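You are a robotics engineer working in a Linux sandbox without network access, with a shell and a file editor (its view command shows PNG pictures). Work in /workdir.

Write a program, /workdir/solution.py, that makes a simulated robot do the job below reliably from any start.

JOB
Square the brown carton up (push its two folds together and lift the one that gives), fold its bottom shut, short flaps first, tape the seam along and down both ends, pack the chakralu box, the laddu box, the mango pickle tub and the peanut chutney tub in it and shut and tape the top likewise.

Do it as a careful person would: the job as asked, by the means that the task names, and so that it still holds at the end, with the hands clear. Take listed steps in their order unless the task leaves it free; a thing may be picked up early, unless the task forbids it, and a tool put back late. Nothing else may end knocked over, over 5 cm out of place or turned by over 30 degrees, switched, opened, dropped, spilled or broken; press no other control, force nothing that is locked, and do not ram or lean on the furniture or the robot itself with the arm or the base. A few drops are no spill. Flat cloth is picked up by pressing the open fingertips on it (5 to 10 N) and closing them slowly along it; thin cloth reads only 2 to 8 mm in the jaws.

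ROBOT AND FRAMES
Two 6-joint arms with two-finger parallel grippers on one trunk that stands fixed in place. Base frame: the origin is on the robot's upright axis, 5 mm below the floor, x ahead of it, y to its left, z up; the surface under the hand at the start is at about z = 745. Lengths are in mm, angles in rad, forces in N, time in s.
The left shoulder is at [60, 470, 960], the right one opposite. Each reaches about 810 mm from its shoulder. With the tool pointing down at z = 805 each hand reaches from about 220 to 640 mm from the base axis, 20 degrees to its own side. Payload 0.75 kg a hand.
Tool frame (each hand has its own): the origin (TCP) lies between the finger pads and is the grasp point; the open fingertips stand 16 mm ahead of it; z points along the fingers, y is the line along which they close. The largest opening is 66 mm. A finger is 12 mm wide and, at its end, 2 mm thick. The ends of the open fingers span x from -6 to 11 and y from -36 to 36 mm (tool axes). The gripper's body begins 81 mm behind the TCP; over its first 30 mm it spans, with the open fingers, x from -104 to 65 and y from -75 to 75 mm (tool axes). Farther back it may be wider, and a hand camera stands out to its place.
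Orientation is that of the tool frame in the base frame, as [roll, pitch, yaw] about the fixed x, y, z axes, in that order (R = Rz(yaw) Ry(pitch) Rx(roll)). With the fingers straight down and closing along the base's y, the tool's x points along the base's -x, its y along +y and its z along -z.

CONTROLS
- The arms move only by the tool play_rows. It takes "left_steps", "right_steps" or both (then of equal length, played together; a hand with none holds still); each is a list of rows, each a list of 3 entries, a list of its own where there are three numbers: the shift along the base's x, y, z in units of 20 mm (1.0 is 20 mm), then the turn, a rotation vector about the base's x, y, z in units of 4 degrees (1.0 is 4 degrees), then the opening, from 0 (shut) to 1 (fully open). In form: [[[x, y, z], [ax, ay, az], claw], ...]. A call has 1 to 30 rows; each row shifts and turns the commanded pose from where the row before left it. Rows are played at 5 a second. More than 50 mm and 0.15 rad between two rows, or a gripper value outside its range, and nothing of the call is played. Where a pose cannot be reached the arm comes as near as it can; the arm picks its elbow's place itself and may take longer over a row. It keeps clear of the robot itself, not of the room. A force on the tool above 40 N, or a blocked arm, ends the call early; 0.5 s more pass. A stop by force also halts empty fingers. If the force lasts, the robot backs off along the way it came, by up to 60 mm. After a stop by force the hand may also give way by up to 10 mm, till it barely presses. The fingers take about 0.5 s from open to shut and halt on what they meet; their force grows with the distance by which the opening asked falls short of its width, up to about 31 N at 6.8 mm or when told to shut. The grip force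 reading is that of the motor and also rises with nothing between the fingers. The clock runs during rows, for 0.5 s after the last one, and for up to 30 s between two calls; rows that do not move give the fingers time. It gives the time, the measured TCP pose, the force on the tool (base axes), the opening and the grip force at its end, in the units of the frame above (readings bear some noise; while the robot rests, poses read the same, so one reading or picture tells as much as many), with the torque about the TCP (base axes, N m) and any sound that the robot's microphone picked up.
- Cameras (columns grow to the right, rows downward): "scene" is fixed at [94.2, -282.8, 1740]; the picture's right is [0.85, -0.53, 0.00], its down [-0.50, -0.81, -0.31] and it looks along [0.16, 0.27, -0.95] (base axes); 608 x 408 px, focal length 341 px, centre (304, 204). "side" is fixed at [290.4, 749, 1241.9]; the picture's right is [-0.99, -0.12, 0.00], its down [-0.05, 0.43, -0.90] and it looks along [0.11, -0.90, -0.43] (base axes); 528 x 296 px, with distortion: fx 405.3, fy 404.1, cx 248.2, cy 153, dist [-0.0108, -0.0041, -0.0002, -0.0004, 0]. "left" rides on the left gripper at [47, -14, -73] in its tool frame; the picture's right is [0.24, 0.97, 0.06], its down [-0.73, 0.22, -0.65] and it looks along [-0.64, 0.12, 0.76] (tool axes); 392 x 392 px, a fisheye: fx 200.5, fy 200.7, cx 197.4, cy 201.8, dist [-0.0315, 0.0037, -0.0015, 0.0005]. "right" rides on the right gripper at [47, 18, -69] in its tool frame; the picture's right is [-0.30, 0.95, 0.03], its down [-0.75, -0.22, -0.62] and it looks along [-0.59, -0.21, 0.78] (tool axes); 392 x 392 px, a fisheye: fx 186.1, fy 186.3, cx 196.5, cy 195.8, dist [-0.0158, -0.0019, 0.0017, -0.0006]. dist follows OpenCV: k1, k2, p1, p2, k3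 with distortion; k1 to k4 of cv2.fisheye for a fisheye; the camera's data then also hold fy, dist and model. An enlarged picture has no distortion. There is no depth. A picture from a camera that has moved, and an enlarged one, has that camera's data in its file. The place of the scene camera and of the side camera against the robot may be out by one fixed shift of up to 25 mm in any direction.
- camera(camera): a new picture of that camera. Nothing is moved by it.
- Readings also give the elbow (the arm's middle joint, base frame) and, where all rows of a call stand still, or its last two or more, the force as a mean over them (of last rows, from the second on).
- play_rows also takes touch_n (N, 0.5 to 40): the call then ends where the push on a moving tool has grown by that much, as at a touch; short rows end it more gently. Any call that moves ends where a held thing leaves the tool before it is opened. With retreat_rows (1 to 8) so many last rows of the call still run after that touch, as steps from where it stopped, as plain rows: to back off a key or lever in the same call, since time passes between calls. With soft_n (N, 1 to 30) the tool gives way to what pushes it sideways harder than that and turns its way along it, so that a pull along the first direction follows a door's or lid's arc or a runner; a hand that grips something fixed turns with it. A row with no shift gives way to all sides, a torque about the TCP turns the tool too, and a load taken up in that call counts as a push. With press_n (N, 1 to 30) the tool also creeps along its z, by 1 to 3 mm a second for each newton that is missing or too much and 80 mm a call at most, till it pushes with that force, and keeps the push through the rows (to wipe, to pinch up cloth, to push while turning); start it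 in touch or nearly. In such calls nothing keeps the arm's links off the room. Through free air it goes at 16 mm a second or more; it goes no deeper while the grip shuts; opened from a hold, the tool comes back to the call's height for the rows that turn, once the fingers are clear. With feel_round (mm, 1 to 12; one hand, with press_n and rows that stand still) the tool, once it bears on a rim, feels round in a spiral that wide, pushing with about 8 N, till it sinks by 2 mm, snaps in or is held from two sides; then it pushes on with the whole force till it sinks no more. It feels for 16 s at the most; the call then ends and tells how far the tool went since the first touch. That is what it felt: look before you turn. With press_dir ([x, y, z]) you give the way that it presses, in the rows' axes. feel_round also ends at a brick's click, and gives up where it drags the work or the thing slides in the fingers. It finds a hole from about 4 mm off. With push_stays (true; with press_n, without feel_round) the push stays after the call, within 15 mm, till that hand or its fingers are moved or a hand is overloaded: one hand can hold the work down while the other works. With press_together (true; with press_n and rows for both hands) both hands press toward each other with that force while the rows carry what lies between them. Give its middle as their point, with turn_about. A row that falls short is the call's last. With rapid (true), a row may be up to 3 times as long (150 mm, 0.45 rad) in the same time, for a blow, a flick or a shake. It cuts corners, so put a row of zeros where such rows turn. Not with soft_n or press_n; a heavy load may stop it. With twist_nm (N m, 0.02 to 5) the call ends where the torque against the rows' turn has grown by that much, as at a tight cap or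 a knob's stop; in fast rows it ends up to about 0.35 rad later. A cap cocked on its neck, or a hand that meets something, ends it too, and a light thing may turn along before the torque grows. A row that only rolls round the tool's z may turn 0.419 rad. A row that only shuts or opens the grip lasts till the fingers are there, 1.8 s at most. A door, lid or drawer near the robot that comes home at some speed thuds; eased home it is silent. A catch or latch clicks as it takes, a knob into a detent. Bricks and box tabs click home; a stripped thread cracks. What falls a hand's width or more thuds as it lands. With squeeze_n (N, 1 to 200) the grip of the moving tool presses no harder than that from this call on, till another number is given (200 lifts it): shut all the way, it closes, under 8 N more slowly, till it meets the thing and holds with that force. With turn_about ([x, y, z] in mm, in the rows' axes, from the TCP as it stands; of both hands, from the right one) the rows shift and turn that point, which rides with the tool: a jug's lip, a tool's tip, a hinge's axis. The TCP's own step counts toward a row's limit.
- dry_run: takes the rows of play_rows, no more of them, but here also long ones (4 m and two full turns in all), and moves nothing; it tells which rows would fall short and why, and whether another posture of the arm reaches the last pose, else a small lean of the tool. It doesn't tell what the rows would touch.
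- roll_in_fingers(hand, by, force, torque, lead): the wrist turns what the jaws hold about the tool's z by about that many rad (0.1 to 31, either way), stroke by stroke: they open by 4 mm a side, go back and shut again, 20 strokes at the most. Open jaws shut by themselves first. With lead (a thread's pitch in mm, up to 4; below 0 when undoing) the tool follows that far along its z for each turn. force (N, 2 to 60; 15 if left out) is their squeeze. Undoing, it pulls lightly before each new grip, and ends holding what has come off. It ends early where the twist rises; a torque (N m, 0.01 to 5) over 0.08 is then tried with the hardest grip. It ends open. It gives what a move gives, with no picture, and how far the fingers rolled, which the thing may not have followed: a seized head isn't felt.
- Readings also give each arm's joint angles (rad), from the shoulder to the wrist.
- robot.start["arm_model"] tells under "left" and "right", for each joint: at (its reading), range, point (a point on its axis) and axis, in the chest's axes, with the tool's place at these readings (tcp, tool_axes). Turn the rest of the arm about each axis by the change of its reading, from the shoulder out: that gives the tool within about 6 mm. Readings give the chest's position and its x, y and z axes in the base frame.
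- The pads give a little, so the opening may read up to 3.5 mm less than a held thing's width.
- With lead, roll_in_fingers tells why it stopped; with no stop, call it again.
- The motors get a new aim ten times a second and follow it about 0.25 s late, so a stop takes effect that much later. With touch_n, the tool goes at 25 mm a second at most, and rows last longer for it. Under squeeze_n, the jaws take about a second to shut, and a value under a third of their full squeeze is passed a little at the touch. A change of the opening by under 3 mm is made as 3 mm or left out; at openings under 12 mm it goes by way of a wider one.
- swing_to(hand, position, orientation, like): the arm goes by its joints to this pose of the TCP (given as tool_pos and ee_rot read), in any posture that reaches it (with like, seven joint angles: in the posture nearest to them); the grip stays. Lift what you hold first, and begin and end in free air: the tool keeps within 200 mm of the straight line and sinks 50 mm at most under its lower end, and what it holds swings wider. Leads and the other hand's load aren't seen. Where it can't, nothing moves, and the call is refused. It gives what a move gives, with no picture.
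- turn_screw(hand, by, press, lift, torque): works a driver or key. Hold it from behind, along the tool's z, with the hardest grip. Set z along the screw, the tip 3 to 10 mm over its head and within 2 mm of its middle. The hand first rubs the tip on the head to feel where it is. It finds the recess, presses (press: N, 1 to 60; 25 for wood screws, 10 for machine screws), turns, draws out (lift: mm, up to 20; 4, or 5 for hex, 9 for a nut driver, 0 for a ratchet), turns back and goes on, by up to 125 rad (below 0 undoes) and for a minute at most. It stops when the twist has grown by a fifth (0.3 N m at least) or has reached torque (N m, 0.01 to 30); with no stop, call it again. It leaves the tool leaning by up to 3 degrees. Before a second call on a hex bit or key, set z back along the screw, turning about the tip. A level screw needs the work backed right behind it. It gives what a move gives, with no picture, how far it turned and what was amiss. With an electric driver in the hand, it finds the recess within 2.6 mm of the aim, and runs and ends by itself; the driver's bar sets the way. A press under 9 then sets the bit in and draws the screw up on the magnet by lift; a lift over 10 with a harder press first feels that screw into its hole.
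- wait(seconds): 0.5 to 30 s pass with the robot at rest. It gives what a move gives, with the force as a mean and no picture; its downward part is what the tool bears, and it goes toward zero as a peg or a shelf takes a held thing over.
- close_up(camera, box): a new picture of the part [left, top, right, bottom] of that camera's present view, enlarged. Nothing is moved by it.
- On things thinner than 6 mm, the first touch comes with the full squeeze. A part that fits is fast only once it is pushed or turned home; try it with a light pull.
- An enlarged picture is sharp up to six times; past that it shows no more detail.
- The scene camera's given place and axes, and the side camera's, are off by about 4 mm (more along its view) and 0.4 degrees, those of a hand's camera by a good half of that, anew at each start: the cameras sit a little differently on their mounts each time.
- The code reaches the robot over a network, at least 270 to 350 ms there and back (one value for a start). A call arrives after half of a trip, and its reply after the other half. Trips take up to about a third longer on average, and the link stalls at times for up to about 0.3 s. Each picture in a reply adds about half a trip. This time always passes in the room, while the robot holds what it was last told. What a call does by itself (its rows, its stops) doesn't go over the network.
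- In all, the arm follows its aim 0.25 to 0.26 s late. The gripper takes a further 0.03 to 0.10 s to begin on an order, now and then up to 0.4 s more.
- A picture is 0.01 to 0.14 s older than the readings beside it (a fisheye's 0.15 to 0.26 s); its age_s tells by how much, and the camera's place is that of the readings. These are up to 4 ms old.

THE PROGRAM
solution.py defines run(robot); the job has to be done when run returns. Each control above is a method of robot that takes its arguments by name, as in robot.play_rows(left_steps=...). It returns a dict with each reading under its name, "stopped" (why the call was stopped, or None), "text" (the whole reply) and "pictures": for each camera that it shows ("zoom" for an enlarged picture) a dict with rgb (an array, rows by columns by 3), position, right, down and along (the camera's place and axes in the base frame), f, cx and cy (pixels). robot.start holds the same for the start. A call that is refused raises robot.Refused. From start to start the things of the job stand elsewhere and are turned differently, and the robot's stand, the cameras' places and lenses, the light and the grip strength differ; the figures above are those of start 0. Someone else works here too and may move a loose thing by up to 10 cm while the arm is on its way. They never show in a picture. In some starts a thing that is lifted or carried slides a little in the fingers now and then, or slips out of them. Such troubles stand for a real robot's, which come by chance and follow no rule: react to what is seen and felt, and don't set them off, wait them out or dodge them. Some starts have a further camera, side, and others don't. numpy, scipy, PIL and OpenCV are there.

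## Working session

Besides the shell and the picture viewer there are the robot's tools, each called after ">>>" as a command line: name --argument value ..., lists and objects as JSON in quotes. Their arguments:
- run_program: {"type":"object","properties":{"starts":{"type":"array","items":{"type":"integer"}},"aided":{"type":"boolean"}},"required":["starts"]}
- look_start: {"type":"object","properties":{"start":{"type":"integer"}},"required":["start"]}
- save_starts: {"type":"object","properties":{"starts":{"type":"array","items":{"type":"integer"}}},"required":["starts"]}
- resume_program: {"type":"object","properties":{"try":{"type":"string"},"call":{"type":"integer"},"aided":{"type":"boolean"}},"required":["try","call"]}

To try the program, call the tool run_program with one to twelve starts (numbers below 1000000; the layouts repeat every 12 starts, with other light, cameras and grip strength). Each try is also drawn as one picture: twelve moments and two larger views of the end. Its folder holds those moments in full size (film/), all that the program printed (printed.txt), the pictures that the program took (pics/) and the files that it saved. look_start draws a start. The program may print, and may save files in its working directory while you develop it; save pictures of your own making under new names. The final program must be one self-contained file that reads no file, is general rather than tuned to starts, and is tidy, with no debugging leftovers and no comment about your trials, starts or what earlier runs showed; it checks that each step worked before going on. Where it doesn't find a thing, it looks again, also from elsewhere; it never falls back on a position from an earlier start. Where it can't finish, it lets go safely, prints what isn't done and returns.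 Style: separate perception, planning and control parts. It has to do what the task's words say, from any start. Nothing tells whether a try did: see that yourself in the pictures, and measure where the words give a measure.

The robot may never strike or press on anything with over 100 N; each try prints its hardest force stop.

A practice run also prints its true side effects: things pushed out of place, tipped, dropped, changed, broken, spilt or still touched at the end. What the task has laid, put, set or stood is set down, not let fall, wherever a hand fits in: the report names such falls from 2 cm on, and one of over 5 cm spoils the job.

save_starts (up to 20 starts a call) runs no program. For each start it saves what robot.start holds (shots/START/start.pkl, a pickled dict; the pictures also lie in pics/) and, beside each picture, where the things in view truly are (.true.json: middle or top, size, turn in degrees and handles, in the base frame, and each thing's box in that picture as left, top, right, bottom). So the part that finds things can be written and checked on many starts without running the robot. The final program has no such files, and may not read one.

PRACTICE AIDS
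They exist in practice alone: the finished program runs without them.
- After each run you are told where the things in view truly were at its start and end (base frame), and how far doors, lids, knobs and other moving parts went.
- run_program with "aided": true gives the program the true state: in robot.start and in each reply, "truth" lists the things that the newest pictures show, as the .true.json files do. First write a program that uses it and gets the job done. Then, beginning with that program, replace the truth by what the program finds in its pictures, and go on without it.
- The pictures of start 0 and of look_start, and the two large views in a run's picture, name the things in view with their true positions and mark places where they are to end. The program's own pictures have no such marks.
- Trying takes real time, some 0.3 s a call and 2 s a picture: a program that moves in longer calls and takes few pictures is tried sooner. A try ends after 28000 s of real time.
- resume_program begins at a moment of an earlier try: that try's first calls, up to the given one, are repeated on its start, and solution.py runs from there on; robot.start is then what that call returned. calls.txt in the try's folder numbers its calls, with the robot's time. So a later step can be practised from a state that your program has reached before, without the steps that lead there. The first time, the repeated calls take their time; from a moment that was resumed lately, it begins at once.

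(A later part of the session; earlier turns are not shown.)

```bash
cd /workdir && wc -l s/*.py && cat s/h_job.py
```

```text
   175 s/a_geo.py
   290 s/b_models.py
   196 s/c_vision.py
   120 s/d_eyes.py
   230 s/e_room.py
   208 s/f_strokes.py
   200 s/g_control.py
   601 s/h_job.py
   156 s/z_dev.py
  2176 total
# =========================================================================== job

def station(x, y, yaw):
    return BASE.moved((x, y, 0), yaw)


def best_of(plan, cases):
    """The ways that plan gives for the first of the cases that is good enough, or else for the best one."""
    best, best_merit, failure = None, -np.inf, NoRoom('there is no free place')
    for case in cases:
        try:
            ways = plan(*case)
        except NoRoom as error:
            failure = error
            continue
        merit = min(way.merit for way in ways)
        if merit > best_merit:
            best, best_merit = ways, merit
        if merit > 10:
            break
    if best is None:
        raise failure
    return best


class Worker:
    """What the steps of the job have in common: looking for things, getting at them, and moving them."""
    MIDDLE, TAPING, ASIDE = station(421, -110, -57.5), station(410, -176, -51.5), station(407, 40, -82)

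    def __init__(self, robot):
        self.rig = Rig(robot)
        self.room, (self.left, self.right) = self.rig.room, self.rig.hands
        self.eyes, self.things = Eyes(robot, self.room), self.room.things
        self.load, self.gun_home, self.gun_place, self.outcomes = None, None, None, []

    @property
    def carton(self):
        return self.things['carton']

    def nearest_hand(self, point):
        return min(self.rig.hands, key=lambda hand: math.dist(point, hand.arm.shoulder))

    def views_from(self, hand, postures):
        """The joint readings and the hand camera's view in each of the postures."""
        views = []
        for posture in postures:
            self.rig.travel(hand, posture, 1.0)
            self.rig.wait()
            views.append((hand.joints, self.eyes.from_hand(hand)))
        self.rig.park(hand)
        return views

    def seek(self, name, *guesses):
        """Finds a thing: where it is guessed to be, else anywhere in the scene camera's view, else with the hands' cameras."""
        if isinstance(guesses[0], Gun):
            guesses = [resting for guess in guesses for resting in guess.restings(self.room.table)]
        if self.eyes.find(name, *guesses):
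            return
        self.rig.park(*(hand for hand in self.rig.hands if not hand.held))
        if self.eyes.scan(name, guesses, self.eyes.tiles()) and self.eyes.find(name, self.things[name]):
            return
        if 'carton' in self.things and self.carton.encloses(guesses[0]) and self.things.get(name) is guesses[0]:
            return  # it was let go in the carton, whose walls hide it
        for middle in [guesses[0].origin] + self.eyes.TILES:
            hand = next((self.rig.hands[hand is self.left] for hand in self.rig.hands if hand.held), self.nearest_hand(middle))
            with self.room.wary():
                views = self.views_from(hand, self.room.viewpoints(hand, middle, 2, distances=(330, 400)))
            if self.eyes.scan(name, guesses, [(middle, view) for _, view in views]):
                return
        raise Failed(f'the {name} is nowhere to be seen')

    def find_carton(self):
        """Sees which of the outcomes the last handling of the carton has had."""
        self.seek('carton', *self.outcomes or [self.carton])
        self.outcomes = []

    def has_moved(self, name, before):
        """Finds a thing again. If someone has moved the gun from its place, it belongs where they left it."""
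        self.seek(name, before)
        moved = not self.things[name].near(before, 8, 4)
        if moved and isinstance(before, Gun) and before.near(self.gun_home, 20, 10):
            self.gun_home = self.things[name]
        return moved

    def look_round(self):
        """Finds again whatever seems to have moved, and tells whether anything has."""
        return any([self.has_moved(name, self.things[name]) for name in self.eyes.moved_things()])

    def approach(self, plan):
        """Takes the hands to the beginning of the ways that plan gives. What is in the way is set aside first."""
        for _ in range(6):
            ways = plan()
            blockers = sorted(name for way in ways for name in way.blockers)
            if blockers:
                try:
                    self.set_aside(blockers[0], ways)
                except NoRoom:
                    with self.room.leaving(blockers[0]):
                        return self.approach(plan)
                continue
            self.rig.begin(ways)
            if not self.look_round():
                self.rig.begin(ways)  # the hands may have made way for the look
                return ways
        raise Failed('the way could not be cleared')

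    def hover(self, name, plan):
        """Takes a hand to just above a thing, by a way that is told in the thing's frame, and sees that it is still there."""
        def in_place():
            self.rig.wait()
            return self.eyes.locate(name, [(self.eyes.from_hand(way.hand), way.frame)], 20, 9, sure=0.35) and self.things[name].near(way.frame, 10, 6)

        for _ in range(3):
            way, = self.approach(plan)
            if in_place():
                way.frame = self.things[name]
                self.rig.arrive([way], 'over', 50, within=1.5)
                if in_place():
                    return way
                self.rig.perform([way], 'ready', 60)
            self.rig.park()
            self.has_moved(name, way.frame)
        raise Failed(f'the {name} was not seen under the hand')

    def grasp(self, name, plan):
        """Shuts a hand on a thing and lifts it."""
        way = self.hover(name, plan)
        hand, thing = way.hand, way.frame
        self.rig.perform([way], 'reach', 40)
        if hand.tool.origin[2] > hand.goal.origin[2] + 8:
            raise Failed(f'the fingers did not get down beside the {name}')
        del self.things[name]
        self.load, hand.held, hand.weight = (name, way), way.poses('reach')[0].inner(thing), 0.0
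        self.rig.jaws(hand, 0.0, squeeze_n=thing.SQUEEZE)
        self.rig.wait()
        if hand.has_lost_hold:
            raise Failed(f'the jaws missed the {name}')
        hand.weight = 0.6 * thing.WEIGHT * way.lifts
        self.rig.perform([way], 'lift', 55, 20)
        hand.weight /= 0.6
        return way

    def release(self):
        """Opens the jaws that hold the load, and takes it to rest where it is."""
        name, way = self.load
        hand = way.hand
        thing = hand.tool.outer(hand.held)
        self.things[name] = thing.restings(self.room.table + 2 * CARD * self.carton.encloses(thing))[0]
        self.load, hand.held = None, None
        self.rig.jaws(hand, way.poses('ready')[0].grip)
        self.rig.jaws(hand, hand.grip, squeeze_n=200)

    def put_back(self):
        """Sets the load down where it was taken from."""
        name, way = self.load
        hand, poses = way.hand, way.poses('lift')
        strides = [hand.goal.strides(pose, 25, 10) for pose in poses]
        if min(strides) > 1:
            self.rig.travel(hand, hand.arm.posture(poses[-1], way.path[-1]))
        else:
            poses = poses[:1 + strides.index(1)]
        hand.weight *= 0.6
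        self.rig.trace({hand: poses[::-1]}, 55, 20)
        self.release()
        self.rig.perform([way], 'ready', 60)
        self.rig.park()
        self.seek(name, self.things[name])

    def withdraw(self):
        """After a failure: frees the hands, puts back what they hold, and parks them."""
        name = self.load and self.load[0]
        for hand in self.rig.hands:
            thing = hand.held and hand.tool.outer(hand.held)
            if thing and (hand.has_lost_hold or thing.lies_flat and thing.solid().lowest() < self.room.table + 12):
                self.release()
        for hand in self.rig.hands:
            self.rig.back_off(hand)
        self.rig.park(*(hand for hand in self.rig.hands if not hand.held))
        if self.load:
            self.put_back()
        elif name:
            self.seek(name, self.things[name])

    def move(self, name, plan):
        """Grasps a loose thing, takes it along the way that plan gives, and sees where it has got to."""
        with self.room.leaving(name):
            way = self.grasp(name, plan)
        self.rig.perform([way], 'carry', 60)
        self.release()
        self.rig.perform([way], 'leave', 60)
        self.rig.park()
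        self.seek(name, self.things[name], way.frame)

    def lay_gun_flat(self):
        """Takes a gun that has slipped back to where it was taken from, if it can. If it lies on its face, it is stood up first."""
        def plan(goal):
            gun, handle = self.things['tape gun'], vec(-70, -17, 0)
            up, turn = gun.axes[2], wrap(goal.yaw - gun.yaw)
            if up[2] < -0.5:
                choices = [goal], [handle], (72, -72), (turn, 0), [0]
            else:
                choices = [goal], [Gun.ROLL + 34 * up - 2 * UP], [math.copysign(55, -up[1])], (turn, turn - math.copysign(360, turn)), (0, 55)
            return [self.room.choose(self.nearest_hand(gun.origin), gun, laying_the_gun_down, [gun], [self.room.table], *choices, (0, 0.4, -0.4), (1, -1),
                                     touching=['tape gun'], takes=gun)]

        for _ in range(4):
            fallen, place = self.things['tape gun'], self.gun_place
            if fallen.lies_flat:
                return
            nearby = place.moved((fallen.origin - place.origin) * (1, 1, 0), fallen.yaw - place.yaw)
            goals = [(goal,) for about, turns in ((place, (0, -30, -60)), (nearby, (0, -45, 45)))
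                     for goal in itertools.islice(self.free_places('tape gun', turns, about), 0, 300, 7)]
            self.move('tape gun', lambda: best_of(plan, goals))
        raise Failed('the tape gun could not be laid flat')

    def shift(self, name, goals):
        """Moves a loose thing to the first of the goals that suits. Goods are lifted a little; the gun is drawn over the table."""
        def plan(goal):
            thing = self.things[name]
            lift, hand = 55 * isinstance(thing, Good), self.nearest_hand(thing.origin)
            return [self.room.choose(hand, thing, shifting, [thing.inner(goal)], [lift], grasps_of(thing, (0, 26, -20)), touching=[name], takes=thing)]

        self.move(name, lambda: best_of(plan, [(goal,) for goal in goals]))

    def make_handy(self, name, plan, carton):
        """Shifts a thing if it lies awkwardly for the way that plan gives for it, with the carton standing so."""
        def handy(thing):
            try:
                way, = plan(thing)
            except NoRoom:
                return False
            way.hemmed(Room.gaps(way.swept, {'carton': carton.solid()}))
            return way.ease > 0.1 and way.gap > 3

        if not handy(self.things[name]):
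            self.shift(name, list(itertools.islice(filter(handy, self.free_places(name, (0, 15, -15, 30, -30))), 6)))

    def take(self, name, plan):
        """Grasps a thing. If what is in the way cannot be set aside, the thing is first drawn away from it."""
        with contextlib.suppress(NoRoom):
            self.make_handy(name, plan, self.carton)
        with contextlib.suppress(NoRoom):
            return self.grasp(name, lambda: plan(self.things[name]))
        with self.room.leaving(*self.room.loose):
            self.make_handy(name, plan, self.carton)
            return self.grasp(name, lambda: plan(self.things[name]))

    def free_places(self, name, turns=(0,), about=None):
        """Places to which a loose thing may go, nearest first. It comes no nearer to the table's edge than is known to be safe."""
        thing, solids = about or self.things[name], self.room.solids(name, 'table').values()
        places = (thing.moved(rot(UP, azimuth) @ X * distance, turn) for distance in range(0, 310, 30) for turn in turns
                  for azimuth in range(0, 360, 30 if distance else 360))
        return (place for place in places if place.origin[0] > min(thing.origin[0] - 1, 360)
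                and min(solid.distance(place.rim()).min() for solid in solids) > (35 if about or isinstance(thing, Good) else 15))

    def set_aside(self, name, ways):
        if self.load:
            raise NoRoom(f'the {name} is in the way')
        swept = np.vstack([way.swept for way in ways])
        self.rig.park()
        places = (place for place in self.free_places(name) if (place.solid().distance(swept[:, :3]) - swept[:, 3]).min() > 20
                  and np.linalg.norm((place.rim() - self.MIDDLE.origin)[:, :2], axis=1).min() > 240)
        self.shift(name, list(itertools.islice(places, 24)))

    def carry(self, goals):
        """Takes the carton between both hands to the first of the goals that suits.
        A goal is a station, a roll about the carton's length, and a lift."""
        def plan(goal, roll, lift):
            stages = moving_carton(self.carton, goal, roll, lift)
            sweeps = np.insert(np.vstack([stage.rim() for stage in stages[2:]]), 3, 2.0, axis=1)
            pairs, ways = (0, 180, -20, 160, 20, 200, -40, 140, 40, 220)[:10 if roll else 2], []
            for hand in (self.right, self.left):
                leans = (0.24,) if roll else (0.8, 1.2) if hand is self.right and self.carton.flaps.any() else (0.24, 0.3)
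                ways.append(self.room.choose(hand, BASE, clasping, [stages], [-hand.side], [27 if roll else 41], pairs, leans, (0.2, 0.0), sweeps=sweeps))
            ways[0].stages = stages
            return ways

        ways = self.approach(lambda: best_of(plan, goals))
        first, *_, last = ways[0].stages
        self.outcomes = [last, first.but(origin=last.origin, axes=rot(UP, last.yaw - first.yaw) @ first.axes).rested(self.room.table), first]
        self.rig.perform(ways, 'press', 30)
        self.rig.perform(ways, 'carry', 40, 18)
        self.things['carton'] = last
        self.rig.perform(ways, 'leave', 30)
        self.find_carton()
        self.rig.park()

    def bring(self, goal):
        """Has the carton stand at a station, with the end that is to be worked on uppermost."""
        aim = goal
        for moves in range(7):
            if self.carton.roll:
                rolls = (-90, 90) if abs(self.carton.roll) == 180 else (-self.carton.roll,)
                self.carry([(station(*place), roll, lift) for lift in (14, 48) for place in ROLLING for roll in rolls])
            elif goal is None or self.carton.near(goal, max(8, 5 + 2 * moves), 2.5):
                return
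            else:
                self.carry([(aim, 0, 0), (goal, 0, 0)])
                aim = goal.moved(np.clip(aim.origin - self.carton.origin, -7, 7))  # the soft arms fall short
        raise Failed('the carton could not be brought to its place')

    def with_room(self, action, *arguments):
        """Does something. If there is no room for it, the carton is moved out of the way."""
        try:
            action(*arguments)
        except NoRoom:
            if self.carton.skew < 78:
                raise
            self.bring(self.ASIDE)
            action(*arguments)


ROLLING = [(415, -30, -70), (415, -30, -80), (415, -30, -90), (440, -30, -80), (390, -30, -80)]


class Job(Worker):
    """The steps of the job. Each of them checks its result, and is tried anew if it fails."""
    TRIES = 8

    def __init__(self, robot):
        super().__init__(robot)
        self.tried, self.packed = 0, []
        self.todo = [('find the carton and calibrate the arms', self.calibrate), ('find the other things', self.survey),
                     ('square the carton up', self.square), *self.shutting('bottom'), ('turn the carton over', self.turn_over),
                     *((f'pack the {name}', self.pack, name) for name in GOODS), *self.shutting('top'), ('put the tape gun back', self.tidy)]

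    def shutting(self, end):
        return [(f"fold the {end}'s short flaps", self.fold_short_flaps), (f"fold the {end}'s far flap", self.fold_far_flap),
                (f"fold the {end}'s near flap", self.fold_near_flap), (f'tape the {end}', self.tape)]

    def do(self):
        while self.todo and self.attempt(*self.todo[0]):
            self.todo.pop(0)
        if self.todo:
            self.attempt('let go', self.withdraw)
        print('Not done: ' + '; '.join(step[0] for step in self.todo) + '.' if self.todo else 'The carton is packed and taped.')

    def attempt(self, title, step, *arguments):
        for self.tried in range(self.TRIES):
            try:
                if self.tried:
                    self.recover()
                step(*arguments)
                return True
            except Failed as failure:
                print(f'Trying to {title}: {failure}.')
        return False

    def recover(self):
        self.withdraw()
        if self.gun_home:
            self.find_carton()
            self.look_round()
            self.with_room(self.lay_gun_flat)

    def calibrate(self):
        """Finds the flat carton, and from both hands' views of it how the arms, the cameras and the table truly stand."""
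        for hand in self.rig.hands:
            self.rig.swing(hand, hand.aim)
        self.rig.park()
        self.eyes.find_leaflet(TABLE)
        flat = Carton((410, -40, 0), rot(UP, -90) @ rot(X, 90), Carton.FLAT)
        self.seek('carton', *(flat.rested(TABLE + rise) for rise in (0, -13, 13, -26, 26)))
        shots = {hand.calibration: self.views_from(hand, self.room.viewpoints(hand, self.carton.origin, 14)) for hand in self.rig.hands}
        (carton, offsets, calibrations), counts = calibrate(self.carton, self.eyes.around([self.carton], 40), shots)
        if counts[:, 0].sum() < 0.85 * counts[:, 1].sum():
            raise Failed('the views of the carton do not agree')
        self.things['carton'], self.eyes.offsets, self.room.table = carton, offsets, carton.solid().lowest()
        self.left.calibration, self.right.calibration = calibrations

    def survey(self):
        self.eyes.find_leaflet(self.room.table)
        tiles = self.eyes.tiles()
        for name, thing in {'tape gun': Gun(BASE.origin, BASE.axes), **GOODS}.items():
            guess = self.MIDDLE.outer(thing).rested(self.room.table)
            self.seek(name, self.things[name] if self.eyes.scan(name, [guess], tiles) else guess)
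        self.gun_home = self.gun_place = self.things['tape gun']

    def square(self):
        def plan(v, drift):
            wall = station(*self.carton.point(-WIDTH / 2 * vec(cos(self.carton.skew), sin(self.carton.skew), 0))[:2], self.carton.yaw).moved(UP * self.room.table)
            rise = (0, -1.2, 1.5)[self.tried % 3]
            return [self.room.choose(hand, wall, squaring, [-hand.side], [self.carton.skew], [v], [drift], [rise], (-1, 1), touching=('carton', 'table'))
                    for hand in self.rig.hands]

        def tip(way):
            return way.frame.local(way.hand.tool.point(Pose.TIP))

        def span():
            return math.dist(*map(tip, ways))

        def standing(skew):
            fold = ways[0].phases['raise'][-1].point(Pose.TIP)[0]
            return ways[0].frame.outer(self.carton.but(origin=X * (fold + END + WIDTH / 2 * cos(skew)), axes=rot(X, 90), skew=skew)).rested(self.room.table)

        rig = self.rig
        if self.carton.skew > 78:
            return
        cases = [*itertools.product((-15, 15, -40, 40), (60, 30, 0)), *itertools.product((-15, -40), [self.carton.origin[1] + 40])]
        ways = self.approach(lambda: best_of(plan, cases))
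        self.outcomes = [standing(skew) for skew in (88, 78, 98, 66, 54, 42, 30, 15, Carton.FLAT)]
        rig.perform(ways, 'lower', 30)
        rig.feel({way.hand: -1.5 * UP for way in ways})
        for way in ways:
            way.frame = way.frame.moved(UP * tip(way)[2])
        rig.perform(ways, 'hover', 40)
        rig.arrive(ways, 'level', 20, within=0.6)
        rig.feel({way.hand: 1.5 * way.hand.side * way.frame.axes[:, 0] for way in ways})
        for way in ways:
            way.frame = way.frame.moved(way.frame.axes[:, 0] * (tip(way) - way.phases['squeeze'][0].point(Pose.TIP))[0])
        rig.perform(ways, 'squeeze', 20)
        if self.carton.skew < 25 and span() < LENGTH + WIDTH - 35:
            raise Failed('a fingertip slid off its fold')
        rig.perform(ways, 'lift', 40)
        if self.carton.skew < 25 and span() > LENGTH + WIDTH - 6:
            rig.trace({way.hand: way.poses('ready', 'hover', 'level', 'squeeze', 'lift')[::-1] for way in ways}, 40)
            raise Failed('the folds did not part')
        rig.perform(ways, 'raise', 40)
        rig.perform(ways, 'hold', 40)
        self.things['carton'] = standing(88)
        rig.perform(ways, 'give way', 100)
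        rig.park(self.left)
        rig.perform(ways, 'bend', 15)
        if self.right.tool.origin[2] < self.right.goal.origin[2] + 6:
            raise Failed('the fingertips slid off the raised fold')
        rig.perform(ways, 'bend on', 30)
        rig.wait(2)
        rig.perform(ways, 'leave', 30)
        rig.park()
        self.find_carton()
        if self.carton.skew < 78:
            raise Failed('the carton has sprung back')

    def check_flaps(self, flaps, expected, least):
        self.outcomes = [self.carton.folded(flaps, expected), self.carton]
        self.things['carton'] = self.outcomes[0]
        self.rig.park()
        self.find_carton()
        angles = self.eyes.flap_angles(*flaps)
        if min(angles) < least:
            self.things['carton'] = self.carton.folded(flaps, angles)
            raise Failed('a flap has sprung back')
        self.things['carton'] = self.carton.folded(flaps, expected)

    def fold_short_flaps(self):
        """Folds both short flaps right in, and holds them there till they have lost their spring."""
        self.bring(self.MIDDLE)
        ways = self.approach(lambda: [self.room.choose(hand, self.carton, folding_a_short_flap, [-hand.side], (1, -1), (0, 0.15, -0.15, 0.3, -0.3))
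                                      for hand in self.rig.hands])
        self.rig.perform(ways, 'fold', 30)
        self.rig.wait(25)
        self.rig.perform(ways, 'leave', 30)
        self.check_flaps([LEFT, RIGHT], 80, least=68)

    def fold_far_flap(self):
        rig = self.rig
        self.bring(self.MIDDLE)
        push, wedge = self.approach(lambda: [self.room.choose(self.left, self.carton, folding_the_far_flap, (1, -1), (0, -0.15, -0.3)),
                                             self.room.choose(self.right, self.carton, wedging_the_short_flaps)])
        rig.perform([wedge], 'lower', 50)
        rig.perform([wedge], 'wedge', 15)
        rig.jaws(self.right, 1.0)
        rig.perform([push], 'fold', 12)
        rig.jaws(self.right, 0.4)
        rig.perform([wedge], 'leave', 100)
        rig.wait(15)
        rig.perform([push], 'leave', 40)
        self.check_flaps([FAR], 52, least=40)

    def fold_near_flap(self):
        rig = self.rig
        self.bring(self.MIDDLE)
        push, brace = ways = self.approach(lambda: [self.room.choose(self.right, self.carton, folding_the_near_flap, (1, -1)),
                                                    self.room.choose(self.left, self.carton, bracing_the_far_wall, (1, -1), (-0.45, -0.35))])
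        rig.perform(ways, 'touch', 30)
        (stand,), outward, lean = brace.poses('touch'), self.carton.axes[:, 1], 0.0
        for pose in push.poses('fold'):
            lean = np.clip(lean + (self.left.tool.origin - stand.origin) @ outward, -3, 25)  # the soft arm must not yield
            rig.trace({self.right: [pose], self.left: [stand.moved(-lean * outward)]}, 8)
        rig.wait(15)
        rig.perform(ways, 'leave', 30)
        self.check_flaps([NEAR], 52, least=38)

    def tape_wall(self, stops, hardest):
        """Presses the tape on a wall at one stop after another, till three lengths of it have been heard to come off the roll.
        It is pressed little harder than that takes, as the gun yields in the fingers."""
        def press(force):
            pose = stop.moved(-min(force, 3) * outward).but(push=(stop.push[0], force * outward @ stop.axes))
            rig.trace({self.right: [pose] * 3}, 20, 12)
            return rig.heard.count('rip')

        rig, forces = self.rig, range(3, hardest + 1)
        rig.heard, outward = '', self.carton.axes[:, 0] * np.sign(self.carton.local(stops[0].origin)[0])
        for stop in stops:
            rips = press(0)
            enough = next((force for force in forces if press(force) > rips), None)
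            if enough:
                forces = range(enough, min(enough + 2, hardest) + 1)
            if press(0) >= 3:
                return

    def lay_tape(self):
        """Makes one pass with the gun, while the other hand holds the flaps down."""
        def rolling():
            return self.room.choose(self.right, self.carton, taping, [self.right.held], range(12, 31, 3))

        rig, rise = self.rig, UP * (0, 0, -4, 3)[self.tried % 4]
        _, holder = self.approach(lambda: [rolling(), self.room.choose(self.left, self.carton, holding_the_flaps_down, (1, -1), (-28, -35))])
        rig.perform([holder], 'hold', 30)
        loose, shut = self.carton, self.carton.folded([NEAR, RIGHT, FAR, LEFT], 90)
        if not self.eyes.locate('carton', [(self.eyes.around([shut], 40), shut)], 25, 8, sure=0.42):
            raise Failed('the flaps did not go down')
        self.things['carton'] = self.carton.but(flaps=loose.flaps)
        self.right.held = self.eyes.held_gun(self.right)
        roller = rolling()
        self.tape_wall([stop.moved(rise) for stop in roller.poses('right end')], 7)
        rig.heard = ''
        rig.perform([roller], 'first half', 20, 12)
        if rig.heard.count('rip') < 2:
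            raise Failed('no tape was heard to come off the roll')
        self.things['carton'] = self.carton.but(flaps=shut.flaps)
        rig.perform([holder], 'give way', 35)
        rig.perform([roller], 'second half', 20, 12)
        rig.perform([roller], 'corner', 20, 12)
        self.tape_wall([stop.moved(rise) for stop in roller.poses('left end')], 11)
        rig.perform([roller], 'cut', 40, 15)
        rig.perform([holder], 'leave', 80)

    def is_taped(self):
        if not self.eyes.taped(self.eyes.around([self.carton]), [(u, 0, LONG_HINGE + CARD / 2) for u in range(-102, 103, 6)]):
            return False
        for hand in self.rig.hands:
            end = -hand.side
            postures = self.room.viewpoints(hand, self.carton.point((end * END, 0, 30)), 1, self.carton.yaw + 90 + 90 * end + vec(0, -25, 25), (25, 40), (150, 190))
            for _, view in self.views_from(hand, postures):
                if not self.eyes.taped(view, [(end * END, 0, z) for z in range(1, 45, 3)]):
                    return False
        return True

    def tape(self):
        def lifting(gun):
            return [self.room.choose(self.right, gun, lifting_the_gun, (1, -1), (0, 30, -30), (0, -60, 60, -120), (0, -60, 60), touching=['tape gun'], takes=gun)]

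        if self.carton.flaps[0].min() == 90 and self.is_taped():
            return
        self.with_room(self.make_handy, 'tape gun', lifting, self.carton.but(origin=self.TAPING.origin, axes=self.TAPING.axes).rested(self.room.table))
        self.bring(self.TAPING)
        self.gun_place = self.take('tape gun', lifting).frame
        self.lay_tape()
        self.rig.park(self.left)
        self.put_back()
        self.find_carton()
        if not self.is_taped():
            raise Failed('the tape does not run all the way')

    def turn_over(self):
        if self.carton.flaps[0].any():
            self.things['carton'] = self.carton.flipped()
        self.bring(None)

    def put_in(self, name):
        good = self.things[name]
        hand = self.nearest_hand(good.origin)

        def put():
            return best_of(lambda column, row: [self.room.choose(hand, self.carton, putting_in, [good], [hand.side], [column], [row])],
                           free_slots(good, self.packed))

        self.bring(station(407, 80 * hand.side, 4 * hand.side - 90) if good.is_tub else station(403, 37 * hand.side, 10 * hand.side - 90))
        put()
        self.take(name, lambda thing: [self.room.choose(hand, thing, picking_up, grasps_of(thing), touching=[name])])
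        way, = self.approach(put)
        self.rig.perform([way], 'lower', 40)
        self.release()
        self.rig.trace({hand: [pose.but(grip=1.0) for pose in way.poses('lower')[::-1]]}, 60)
        self.rig.park()
        self.find_carton()
        self.seek(name, self.things[name])

    def pack(self, name):
        if not self.carton.encloses(self.things[name]):
            self.put_in(name)
        if not self.carton.encloses(self.things[name]):
            raise Failed(f'the {name} lies outside the carton')
        self.packed.append(self.carton.inner(self.things.pop(name)))

    def tidy(self):
        """Draws the gun back to where it was, in stages if need be."""
        self.look_round()
        for _ in range(5):
            gun, home = self.things['tape gun'], self.gun_home
            if gun.near(home, 25, 14):
                return
            goals = [home.moved(share * (gun.origin - home.origin), share * wrap(gun.yaw - home.yaw)) for share in (0, 0.25, 0.5, 0.7)]
            self.bring(self.MIDDLE)
            self.shift('tape gun', goals)
        raise Failed('the tape gun is not where it was')


def run(robot):
    Job(robot).do()
```

```bash
cd /workdir && cat s/e_room.py && cat s/f_strokes.py
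```

```text
# ====================================================================== planning

class Way:
    """A stroke as one hand is to make it: named phases of poses that are told in a frame, and the joints' path through them."""

    def __init__(self, hand, frame, phases, loose=()):
        self.hand, self.frame, self.phases, self.loose = hand, frame, phases, loose
        self.path, self.swept, self.gap, self.ease, self.blockers = None, None, 12.0, 0.0, set()

    def poses(self, *phases):
        return [self.frame.outer(pose) for phase in phases or self.phases for pose in self.phases.get(phase, ())]

    def hemmed(self, gaps):
        """Takes note of the least gap to each thing. A loose thing that is in the way can be set aside."""
        self.blockers |= {name for name in self.loose if gaps.get(name, 99) < 3}
        self.gap = min([self.gap] + [gap for name, gap in gaps.items() if name not in self.blockers])

    @property
    def lifts(self):
        return self.poses('lift')[-1].origin[2] > self.poses('reach')[0].origin[2] + 10

    @property
    def possible(self):
        return self.gap > 0 and self.ease > 0

    @property
    def merit(self):
        return min(self.gap, 60 * self.ease) + 0.3 * (self.gap + 30 * self.ease) - 7 * len(self.blockers) - 50 * (not self.possible)


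class Room:
    """What the arms have to keep clear of, and ways round it."""
    MARGIN = 14.0
    STAND = Boxes(block((0, 0, 740), (188, 700, 95)) + block((60, 470, 900), (60, 60, 100)) + block((60, -470, 900), (60, 60, 100)))
    SWEEP = vec(600, 600, 450, 200, 220, 120)

    def __init__(self, hands):
        self.hands, self.things, self.loose = hands, {}, {'tape gun', *GOODS}
        self.table = TABLE + 65  # keeps the arms above the things till these and the table have been found
        self.random = np.random.default_rng(0)

    def solids(self, *without):
        solids = {'stand': self.STAND, 'table': Boxes(block((500, 0, self.table - 300), (900, 1400, 300)))}
        solids.update((name, thing.solid()) for name, thing in self.things.items())
        return {name: solid for name, solid in solids.items() if name not in without}

    @contextlib.contextmanager
    def meanwhile(self, name, value):
        before = getattr(self, name)
        setattr(self, name, value)
        try:
            yield
        finally:
            setattr(self, name, before)

    def leaving(self, *names):
        """Meanwhile, ways are planned round these things instead of through their places."""
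        return self.meanwhile('loose', self.loose - set(names))

    def wary(self):
        """Meanwhile, the arms keep above whatever may lie unseen on the table."""
        return self.meanwhile('table', TABLE + 100)

    @staticmethod
    def gaps(balls, solids):
        """Each solid's distance from a set of balls, or from each of many sets."""
        return {name: (solid.distance(balls[..., :3]) - balls[..., 3]).min(-1) for name, solid in solids.items()}

    def gauge(self, hand):
        """A function that tells for postures of the arm how far it is from the other arm, from each thing and from its own axis."""
        solids, other = self.solids(), self.hands[hand is self.hands[0]].balls()[0]

        def gaps(postures):
            balls = hand.balls(postures)
            squares = (balls[..., :3] ** 2).sum(-1, keepdims=True) + (other[:, :3] ** 2).sum(-1) - 2 * balls[..., :3] @ other[:, :3].T
            _, wrist, _, waist, _, tool = hand.arm.links(postures)
            columns = [(np.sqrt(np.abs(squares)) - other[:, 3] - balls[..., 3:]).min((1, 2)) - 8, *self.gaps(balls, solids).values(),
                       ((wrist - hand.arm.shoulder) * waist[..., 0]).sum(1) - 60]
            if hand.held:
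                columns.append(self.MARGIN + 40 * hand.arm.reserve(postures, hand.held))
            if isinstance(hand.held, Gun):  # it would pivot in the fingers if its axle did not stay level
                columns.append(self.MARGIN + 11 - 100 * np.abs(tool[:, 2] @ hand.held.axes[:, 2]))
            return np.column_stack(columns)

        return gaps

    @staticmethod
    def paths(hand, poses):
        """Each run of the joints that takes the tool straight from pose to pose, with the jaws' openings along it."""
        stops = poses[:1] + [stop for a, b in zip(poses, poses[1:]) for stop in a.towards(b, a.strides(b, 20, 6))]
        for first in hand.arm.postures(stops[0]):
            path = [first]
            for stop in stops:
                q = hand.solve(stop, path[-1])
                if q is None or np.abs(q - path[-1]).max() > 0.45 or abs(q[4]) < 0.12:
                    break
                path.append(q)
            else:
                yield np.array(path[1:]), np.array([stop.grip for stop in stops])

    def choose(self, hand, frame, stroke, *choices, touching=('carton',), takes=None, sweeps=np.zeros((0, 4))):
        """The best way to make a stroke. Each of the choices lists values for one of its arguments, the preferred ones first.
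        The stroke may touch some things, take one of them along, or move one through the balls that it sweeps."""
        best, best_score = None, -np.inf
        solids, others = self.solids(), self.solids('table', *touching)
        for picks in sorted(itertools.product(*map(enumerate, choices)), key=lambda picks: sum(k for k, _ in picks)):
            cost = 0.4 * sum(k for k, _ in picks)
            if best_score > 15 - cost:
                break
            phases = stroke(*(value for _, value in picks))
            for path, grips in self.paths(hand, Way(hand, frame, phases).poses()):
                way, balls = Way(hand, frame, phases, self.loose), hand.arm.balls(path, hand.width if hand.held else grips[0] * OPENING)
                held = way.poses('reach')[0].inner(takes) if takes else hand.held
                cargo = hand.arm.carried(path[grips == 0], held.balls()) if held else [sweeps]
                way.path, way.swept = path, np.vstack([*balls, *cargo])
                reserve = hand.arm.reserve(path[grips == 0], held) if takes and way.lifts else hand.arm.reserve(path, hand.held)
                way.ease = min(0.35, hand.arm.margin(path), np.abs(path[:, 4]).min(), path[:, 2].min() - 0.6, 0.1 + reserve.min() / 3)
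                if isinstance(takes, Gun) and way.lifts:  # a wound-up wrist could only be unwound by a somersault of the gun
                    way.ease = min(way.ease, 2.9 - abs(path[-1, 3] + path[-1, 5]))
                way.hemmed(self.gaps(way.swept, others))
                way.hemmed(self.gaps(balls[0], solids))
                way.hemmed({} if 'table' in touching else self.gaps(np.vstack(balls), {'table': solids['table']}))
                score = way.merit - cost - 0.3 * np.abs(path[0] - hand.aim).sum()
                if score > best_score:
                    best, best_score = way, score
        if best is None or not best.possible:
            raise NoRoom(f'the {hand.name} hand has no room or reach for {stroke.__name__.replace("_", " ")}')
        return best

    @staticmethod
    def arch(hand, start, goal, rise):
        """The joints' run that takes the tool up, over and down from one posture to the other, and tilts a load no more than need be.
        Where the wrist is straight at the goal, the run ends just short of it."""
        a, b = hand.arm.tool(start), hand.arm.tool(goal)
        twist = wrap(2 * math.degrees(math.atan2(*Rotation.from_matrix(b.axes @ a.axes.T).as_quat()[2:])))
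        tilt, (low, high) = rotvec(rot(UP, -twist) @ b.axes @ a.axes.T), sorted([a.origin[2], b.origin[2]])
        for turn in (twist, twist - math.copysign(360, twist)):
            poses = [a] + [Frame(np.minimum(a.origin + (b.origin - a.origin) * t + UP * rise, (np.inf, np.inf, max(high, low + rise))),
                                 rot(UP, turn * t) @ from_rotvec(tilt * t) @ a.axes) for t in np.linspace(0, 1, 13)] + [b]
            run = [start]
            for stop in (stop for near, far in zip(poses, poses[1:]) for stop in near.towards(far, near.strides(far, 15, 3))):
                q = hand.solve(stop, run[-1])
                if q is None or abs(q[4]) < 0.04 or np.abs(q - run[-1]).max() > 0.6:
                    break
                run.append(q)
            miss = run[-1] - goal
            if np.abs(miss if goal[4] else [*miss[:3], miss[4], miss[3] + miss[5]]).max() < 0.12:
                return run
        return []

    def ferries(self, hand, goal):
        """Runs of the joints that take a load to the goal, the lowest first.
        The gun may go by a posture that has its axle level and the wrist straight, which can swing over there."""
        hubs = []
        if isinstance(hand.held, Gun):
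            x, _, z = hand.held.axes[:, 2]
            hubs = [np.r_[np.radians([waist, lean, 90 + slope - lean, 0, 0]), sign * math.acos(min(1.0, abs(z * sin(slope) / (x * cos(slope)))))]
                    for slope, lean in ((33, 3), (30, 8), (24, 8)) for waist in (0, 14, -14) for sign in (1, -1)]
        for rise in range(0, 300, 25):
            yield self.arch(hand, hand.aim, goal, rise)
            halves = [(self.arch(hand, hand.aim, hub, rise), self.arch(hand, goal, hub, rise % 75)) for hub in hubs]
            yield from sorted((there + back[::-1] for there, back in halves if there and back), key=len)

    def route(self, hand, goal):
        """The corners of a free way through the joints' space, from the present aim to the goal."""
        gaps, ends = self.gauge(hand), np.array([hand.aim, goal])
        tight = gaps(ends)[:, None] - 1.0

        def free(*corners):
            postures = np.vstack([np.linspace(a, b, 2 + int(np.linalg.norm((b - a) * self.SWEEP) / 15))[1:] for a, b in zip(corners, corners[1:])])
            away = np.linalg.norm((postures - ends[:, None]) * self.SWEEP, axis=2, keepdims=True)
            needed = np.minimum((tight + 0.1 * away).min(0), self.MARGIN)
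            return all((gaps(postures[k::4]) >= needed[k::4]).all() for k in range(min(4, len(postures))))

        def grow(tree, target):
            branch = min(tree, key=lambda branch: np.linalg.norm((branch[-1] - target) * self.SWEEP))
            share = next((share for share in (1.0, 0.4, 0.15) if free(branch[-1], branch[-1] + (target - branch[-1]) * share)), 0)
            if share:
                tree.append(branch + [branch[-1] + (target - branch[-1]) * share])
            return share == 1.0

        def shortened(path):
            corners = path[:1]
            while len(path) > 1:
                path = path[next((k for k in range(len(path) - 1, 1, -1) if free(path[0], path[k])), 1):]
                corners.append(path[0])
            return corners

        for run in itertools.chain(self.ferries(hand, goal) if hand.held else (), [[hand.aim]]):
            if run and free(*run, goal):
                return run[1:] + [goal]
        widening = np.minimum(1 + np.arange(150) / 25, 2.5)[:, None, None]
        low = np.maximum(ends.min(0) - widening * vec(0.5, 0.8, 0.6, 0.5, 0.6, 0.4), np.r_[-2.0, -0.9, 0.5, Arm.LOW[3:] + 0.12])
        high = np.minimum(ends.max(0) + widening * vec(0.3, 0.1, 0.6, 0.5, 0.6, 0.4), np.r_[2.0, 1.1, 2.6, Arm.HIGH[3:] - 0.12])
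        trees, batches = [[[end]] for end in ends], self.random.uniform(low, high, (150, 40, 6))
        for target in (posture for batch in batches for posture in batch[gaps(batch).min(1) > self.MARGIN]):
            if all([grow(tree, target) for tree in trees]):
                path = shortened(trees[0][-1] + trees[1][-1][-2::-1])
                for _ in range(2):
                    path = shortened([a + (b - a) * k / 4 for a, b in zip(path, path[1:]) for k in range(4)] + path[-1:])[::-1]
                return path[1:]
        raise Failed(f'there is no free way for the {hand.name} arm')

    def escape(self, hand):
        """Postures along the best straight way out, for a hand that has stopped near or on something."""
        gaps, tool, ways = self.gauge(hand), hand.goal, []
        for direction in (-tool.axes[:, 2], UP, UP - tool.axes[:, 2], X, -X, Y, -Y):
            stops = (hand.solve(tool.moved(unit(direction) * distance), hand.aim) for distance in range(10, 200, 10))
            path = [hand.aim, *itertools.takewhile(lambda q: q is not None, stops)]
            short = np.maximum(self.MARGIN - gaps(np.array(path)).min(1), 0)
            ways.append((short[:short.argmin()].sum() + 20 * short.min(), path[:short.argmin() + 1]))
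        return min(ways, key=lambda way: way[0])[1]

    def viewpoints(self, hand, target, count, azimuths=range(0, 360, 45), slopes=(50, 75), distances=(240, 310)):
        """Postures, as unlike as may be, from which the hand's camera looks at the target."""
        found = []
        for azimuth, slope, distance, roll in itertools.product(azimuths, slopes, distances, range(0, 360, 40)):
            sight = rot(UP, azimuth) @ vec(cos(slope), 0, -sin(slope))
            camera = Frame(target - sight * distance, tool_axes(sight, UP) @ rot(UP, roll))
            found += [q for q in hand.arm.postures(camera.outer(hand.calibration.mount.inner(BASE)))
                      if hand.arm.margin(q) > 0.25 and abs(q[4]) > 0.35 and abs(q[3]) < 1.9 and q[2] > 0.8]
        found = np.reshape(found, (-1, 6))
        found = found[self.gauge(hand)(found).min(1) > 25]
        picked = sorted(found, key=lambda q: np.abs(q - hand.aim).sum())[:1]
        while 0 < len(picked) < min(count, len(found)):
            picked.append(found[np.linalg.norm((found[:, None] - picked) * vec(2, 2, 2, 1, 1, 0.6), axis=2).min(1).argmax()])
        tour = picked[:1]
        while len(picked) > 1:
            tour.append(picked.pop(1 + np.abs(np.array(picked[1:]) - tour[-1]).sum(1).argmin()))
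        return tour
# A stroke is a function that gives named phases of poses. The hand travels freely to the first pose, and straight from there on.

def fingertips(place, pointing, closing, grip=0.0):
    """The pose that has the middle of the fingertips at this place."""
    axes = tool_axes(pointing, closing)
    return Pose(place - axes @ Pose.TIP, axes, grip)


def squaring(end, skew, v, drift, rise, sign):
    """Told from the middle of the wall that lies on the table. At end 1 the fingertips push into the fold that gives and lift it,
    at end -1 they hold against the other fold. The carton is bent well past square, as it springs back."""
    def tip(u, z, force=(0, 0, 0), lean=30):
        if end < 0:
            pose = fingertips((u, v, z), (sin(lean), 0, -cos(lean)), sign * X)
        else:  # across the fold, as the fingertips' thin side would be pinched in it
            pose = fingertips((u - 1.7 + 8.5 * cos(lean), v, z + 0.25 - 8.5 * sin(lean)), (-sin(lean), 0, -cos(lean)), -Y)
        return pose.but(push=(Pose.TIP, force @ pose.axes))

    def fold(t, down=0):
        late, force = np.interp(t, [30, 80], [0, 1]), end * X * np.interp(t, [8, 20, 50, 80], [14, 9, 3.5, 0])
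        if end < 0:
            return tip(drift * late - 111.5, 2, force, 30 + 7 * late)
        return tip(drift * late + 111.5 + WIDTH * cos(t), WIDTH * sin(t) + 2 - down, force, np.interp(t, [100, 135], [30, 18]))

    u, z = (-111.5, 3.2) if end < 0 else (111.5 + WIDTH * cos(skew), WIDTH * sin(skew) + 0.8 + rise)
    out = -128 if end < 0 else 274
    phases = {'ready': [tip(out, 70)], 'lower': [tip(out, 10 + 2 * end)], 'hover': [tip(out, z + 14)], 'level': [tip(u + 14 * end, z), tip(u + 6 * end, z)],
              'squeeze': [tip(u, z, force * end * X) for force in (2, 4, 6)] + [fold(skew + 2)] * 4,
              'lift': [fold(max(t, skew)) for t in range(10, 36, 5)], 'raise': [fold(max(t, skew)) for t in range(40, 86, 5)]}
    if end < 0:
        return {**phases, 'give way': [tip(drift - 135, 30, lean=37), tip(drift - 160, 100, lean=37)]}
    bend = [fold(t, np.interp(t, [95, 115, 138], [14, 6, 4])) for t in range(90, 139, 4)]
    return {**phases, 'hold': [fold(85, 14)], 'bend': bend[:3], 'bend on': bend[3:], 'leave': [fold(t, -3) for t in range(135, 89, -5)] + [fold(86, -40)]}


def moving_carton(carton, goal, roll, lift):
    """The stages of the carton's way to the goal, on which it is lifted so far and rolled so far about its length."""
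    table, lying, stages = carton.solid().lowest(), rot(UP, -carton.yaw) @ carton.axes, [carton]
    for t in np.linspace(0, 1, 3 + abs(roll) // 10):
        axes = rot(UP, carton.yaw + wrap(goal.yaw - carton.yaw) * t * t) @ rot(X, roll * t) @ lying
        stages.append(carton.but(origin=carton.origin + (goal.origin - carton.origin) * min(1.0, 2 * t), axes=axes).rested(table + lift))
    return stages + [stages[-1].rested(table)]


def clasping(stages, end, height, pair, lean, away):
    """Open fingertips press on a short wall and go with the carton through the stages. They grip only when nearly head-on."""
    spot = np.clip(stages[0].axes[2] + stages[-1].axes[2], -1, 1)[1:] * (34, height - 18 * abs(sin(pair)))

    def pose(carton, gap):
        length, closing = carton.axes[:, 0], carton.axes @ vec(0, cos(pair), sin(pair))
        across = np.cross(closing, length)
        axes = tool_axes(across * np.clip((away * np.cross(UP, length) - lean * UP) @ across, -lean, lean) - end * length, closing)
        corner = vec(np.clip(-30 * end * axes[:, 0] @ length, -6, 6), 0, 16)
        return Pose(carton.point((end * (END + gap), *spot)) - axes @ corner, axes, 1.0)

    return {'ready': [pose(stages[0], 22)], 'press': [pose(stages[0], -10)], 'carry': [pose(stage, -10) for stage in stages[1:]],
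            'leave': [pose(stages[-1], 20)]}


def beside_flap(which, angle, radius, off):
    """The distance from the carton's middle, and the height, of a point so far up a flap and so far off its outer side."""
    reach, height = (END, SHORT_HINGE) if which in (LEFT, RIGHT) else (SIDE, LONG_HINGE)
    return reach - CARD / 2 - radius * sin(angle) + off * cos(angle), height + radius * cos(angle) + off * sin(angle)


def folding_a_short_flap(end, sign, sway):
    def pose(angle, off):
        u, z = beside_flap(RIGHT, angle, np.interp(angle, [0, 135], [38, 33]), 3.8 + off)
        lean = np.interp(angle, [0, 135], [42, 20])
        return fingertips((end * u, 0, z), (-end * sin(lean), sway, -cos(lean)), (sign, 0, 0))

    return {'ready': [pose(0, 16)], 'fold': [pose(angle, -4 * (angle > 100)) for angle in np.linspace(0, 135, 13)],
            'leave': [pose(angle, 0) for angle in (120, 105, 90, 60)] + [pose(60, 25)]}


def wedging_the_short_flaps():
    """The open fingers go down between the short flaps' edges; that holds these down, and the carton by them."""
    def pose(z, grip):
        return fingertips((0, -29, z), (0, 0.1, -1), X, grip)

    return {'ready': [pose(110, 0.9)], 'lower': [pose(60, 0.9)], 'wedge': [pose(21, 0.9)], 'leave': [pose(150, 0.4)]}


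def folding_the_far_flap(sign, sway):
    def pose(angle, off=0):
        v, z = beside_flap(FAR, angle, 62, 4.8 + off)
        return fingertips((-80, v, z), (0.8, np.interp(angle, [0, 60], [-0.25, 0]) + sway, -0.6), (0, sign, 0))

    return {'ready': [pose(0, 15)], 'fold': [pose(angle) for angle in range(0, 91, 10)] + [pose(90, -15)],
            'leave': [pose(angle) for angle in (90, 75, 60, 45)] + [pose(45, 20)]}


def folding_the_near_flap(sign):
    def pose(angle, off=0):
        v, z = beside_flap(NEAR, angle, np.interp(angle, [10, 45], [35, 62]), 6.8 + off)
        return fingertips((-50, -v, z), (0, 0.6, -0.8), (sign, 0, 0), 1.0)

    return {'ready': [pose(0, 15)], 'touch': [pose(0)], 'fold': [pose(angle) for angle in range(10, 91, 10)] + [pose(90, -15)],
            'leave': [pose(angle) for angle in (90, 75, 60, 45)] + [pose(45, 25)]}


def bracing_the_far_wall(sign, sway):
    def pose(gap):
        return fingertips((-50, SIDE + 1 + gap, 43), (0.72, sway, -0.55), (0, sign, 0))

    return {'ready': [pose(20)], 'touch': [pose(0)], 'leave': [pose(20)]}


def holding_the_flaps_down(sign, sway):
    """First a finger presses on each long flap. Once these are taped at the other end, the hand presses beside the seam."""
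    def both(z, grip):
        return fingertips((-75, 0, z), rot(UP, sway) @ vec(0.9, 0, -0.43), rot(UP, sway) @ Y * sign, grip)

    def beside(z):
        return fingertips((-45, 55, z), (0.54, -0.6, -0.58), (0.6 * sign, 0.54 * sign, 0))

    return {'ready': [both(120, 0.8)], 'hold': [both(80, 0.8), both(60, 0.6), both(10, 0.5)],
            'give way': [both(85, 0.5), beside(78), beside(12)], 'leave': [beside(85)]}


GUN_GRASP = Pose((-44, -17, -5), tool_axes((0.8, 0, -1), -Y), 0.7)
GUN_TOWS = [Pose((x, -17, 0), tool_axes((*lean, -1), closing), 0.7) for x, *lean in
            ((-75, 0, 0), (-110, 0.2, 0), (-135, 0.5, 0), (-80, -0.5, 0), (-90, 0, 0.3), (-90, 0, -0.3)) for closing in (-Y, Y)]


def taping(gun, pitch):
    """The roller of the gun, which is told in the tool's frame, goes up the right wall, along the seam and down the left wall.
    The lower the gun's pitch is there, the less force the tape needs."""
    def pose(u, z, pitch, force_u=0.0, force_z=0.0):
        axes, roller = rot(Y, pitch) @ rot(X, 90) @ gun.axes.T, gun.point(Gun.ROLLER)
        return Pose(vec(u, 0, z) - axes @ roller, axes, 0.0).but(push=(roller, vec(force_u, 0, force_z) @ axes))

    wall, top = END + Gun.ROLLER_RADIUS, LONG_HINGE + CARD / 2 + Gun.ROLLER_RADIUS
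    return {'ready': [pose(wall + 22, 9, 138)], 'right end': [pose(wall + 3, z, 140) for z in (5, 22, 39)],
            'first half': [pose(wall + 8, 60, 135), pose(118, top + 16, 112), pose(106, top + 12, 84)] + [pose(u, top, 82, 0.7, 5) for u in (102, 102, 102, 75, 45)],
            'second half': [pose(u, top, 80, 0.7, 5) for u in (20, -10, -40, -70, -102, -102, -102)],
            'corner': [pose(-110, top + 3, 78), pose(-wall - 8, top + 3, 55), pose(-wall - 16, 48, 32)],
            'left end': [pose(-wall - 3, z, pitch) for z in (38, 24, 14, 7, 0)],
            'cut': [pose(-wall - 12, 12, 30), pose(-wall - 20, 30, 45), pose(-wall - 20, 130, 70)]}


def lifting_the_gun(sign, turn, ahead, across):
    """Told in the gun's frame. The gun is rolled upright on the table before it is lifted, so that it does not pivot in the fingers."""
    lift = []
    for roll in range(0, 91, 10):
        axes = rot(UP, turn * roll / 90) @ rot(Y, 20 * sin(roll)) @ rot(X, sign * roll)
        gun = Gun(GUN_GRASP.origin + vec(ahead, across, 0) * roll / 90 - axes @ GUN_GRASP.origin, axes)
        lift.append(gun.rested(3 * max(0, roll - 70) - 29).outer(GUN_GRASP).but(grip=0.0))
    return {'ready': [GUN_GRASP.moved(UP * 80)], 'over': [GUN_GRASP.moved(UP * 50)], 'reach': [GUN_GRASP], 'lift': lift}


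def laying_the_gun_down(gun, table, goal, spot, roll, turn, lift, lean, sign):
    """Told in the frame of the gun. Held at this spot, it is taken to the goal and rolled over there till it is past its balance."""
    def pose(share, rise, tilt):
        axes = rot(UP, turn * share) @ level @ rot(Y, 15 * tilt) @ rot(X, roll * tilt) @ level.T @ gun.axes
        stage = Gun(gun.point(spot) * (1 - share) + goal.point(spot) * share - axes @ spot, axes)
        return gun.inner(stage.rested(table + rise)).outer(grasp).but(grip=0.0)

    level, up = rot(UP, gun.yaw), gun.axes[2]
    grasp = gun.inner(Pose(gun.point(spot), level @ tool_axes((lean, 0, -1), sign * Y), 1.0 if spot[0] > 0 else 0.8))
    carry = [pose(share, lift, 0) for share in (0.25, 0.5, 0.75, 1)] + [pose(1, 0, tilt) for tilt in np.linspace(0, 1, 6)]
    return {'ready': [grasp.moved(up * 70)], 'over': [grasp.moved(up * 48)], 'reach': [grasp], 'lift': [pose(0, 0, 0), pose(0, lift, 0)],
            'carry': carry, 'leave': [carry[-1].moved(-70 * carry[-1].axes[:, 2]).but(grip=grasp.grip)]}


def grasp_of(good, turn, lean=26):
    """Told in the good's frame. The tool leans, so that in the carton its camera passes over a long flap."""
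    return BASE.moved(0, turn).outer(Pose((0, -4 if good.is_tub else 4, good.size[2] / 2 + 3), rot(X, lean) @ tool_axes(-UP, -X), 1.0))


def grasps_of(thing, leans=(26,)):
    if isinstance(thing, Gun):
        return GUN_TOWS
    return [grasp_of(thing, turn, lean) for lean in leans for turn in (range(0, 360, 30) if thing.is_tub else (90, -90))]


def picking_up(grasp):
    return {'ready': [grasp.moved(UP * 65)], 'over': [grasp.moved(UP * 24)], 'reach': [grasp], 'lift': [grasp.moved(UP * z).but(grip=0.0) for z in (0, 50)]}


def shifting(goal, lift, grasp):
    """Told in the frame of the thing that is shifted to the goal."""
    there = goal.outer(grasp)
    shut = [pose.but(grip=0.0) for pose in (grasp, grasp.moved(UP * lift), there.moved(UP * lift), there)]
    return {'ready': [grasp.moved(UP * 70)], 'over': [grasp.moved(UP * 36)], 'reach': [grasp], 'lift': shut[:2], 'carry': shut[2:],
            'leave': [there.moved(UP * 60)]}


def slot_for(good, column, row):
    return vec(66 * column, row * min(36, WIDTH / 2 - good.size[0] / 2 - 4), good.size[2] / 2 - SHORT_HINGE)


def free_slots(good, packed):
    """The places in the carton, as (column, row), where none of the packed goods lies. Boxes belong at the ends, tubs between them."""
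    slots = [(column, row) for row in (1, -1) for column in (1, -1, 0)
             if all(other.solid().distance(slot_for(good, column, row)) > 0.3 * good.size[0] for other in packed)]
    return [slot for slot in slots if good.is_tub == (slot[0] == 0)] or slots


def putting_in(good, side, column, row):
    """To get to an end column, the fingers reach in under the short flap."""
    poses = []
    for share, u, v, z in ((0, 51, 20, 190), (0, 46, 20, 150), (0.3, 32, 3, 95), (0.8, 12, 0, 45), (1, 1, 0, 15), (1, 0, 0, 0)):
        axes = rot(Y, -18 * share * column if column else side * (10 * share - 14)) @ rot(UP, -90 * row)
        rest = CARD * (abs(column) - 0.5) - SHORT_HINGE + np.abs(axes[2]) @ good.size / 2
        middle = *(slot_for(good, column, row)[:2] - (column * u, row * v)), rest + z
        poses.append(Frame(middle, axes).outer(grasp_of(good, 90)).but(grip=0.0))
    return {'ready': poses[:1], 'lower': poses}
```

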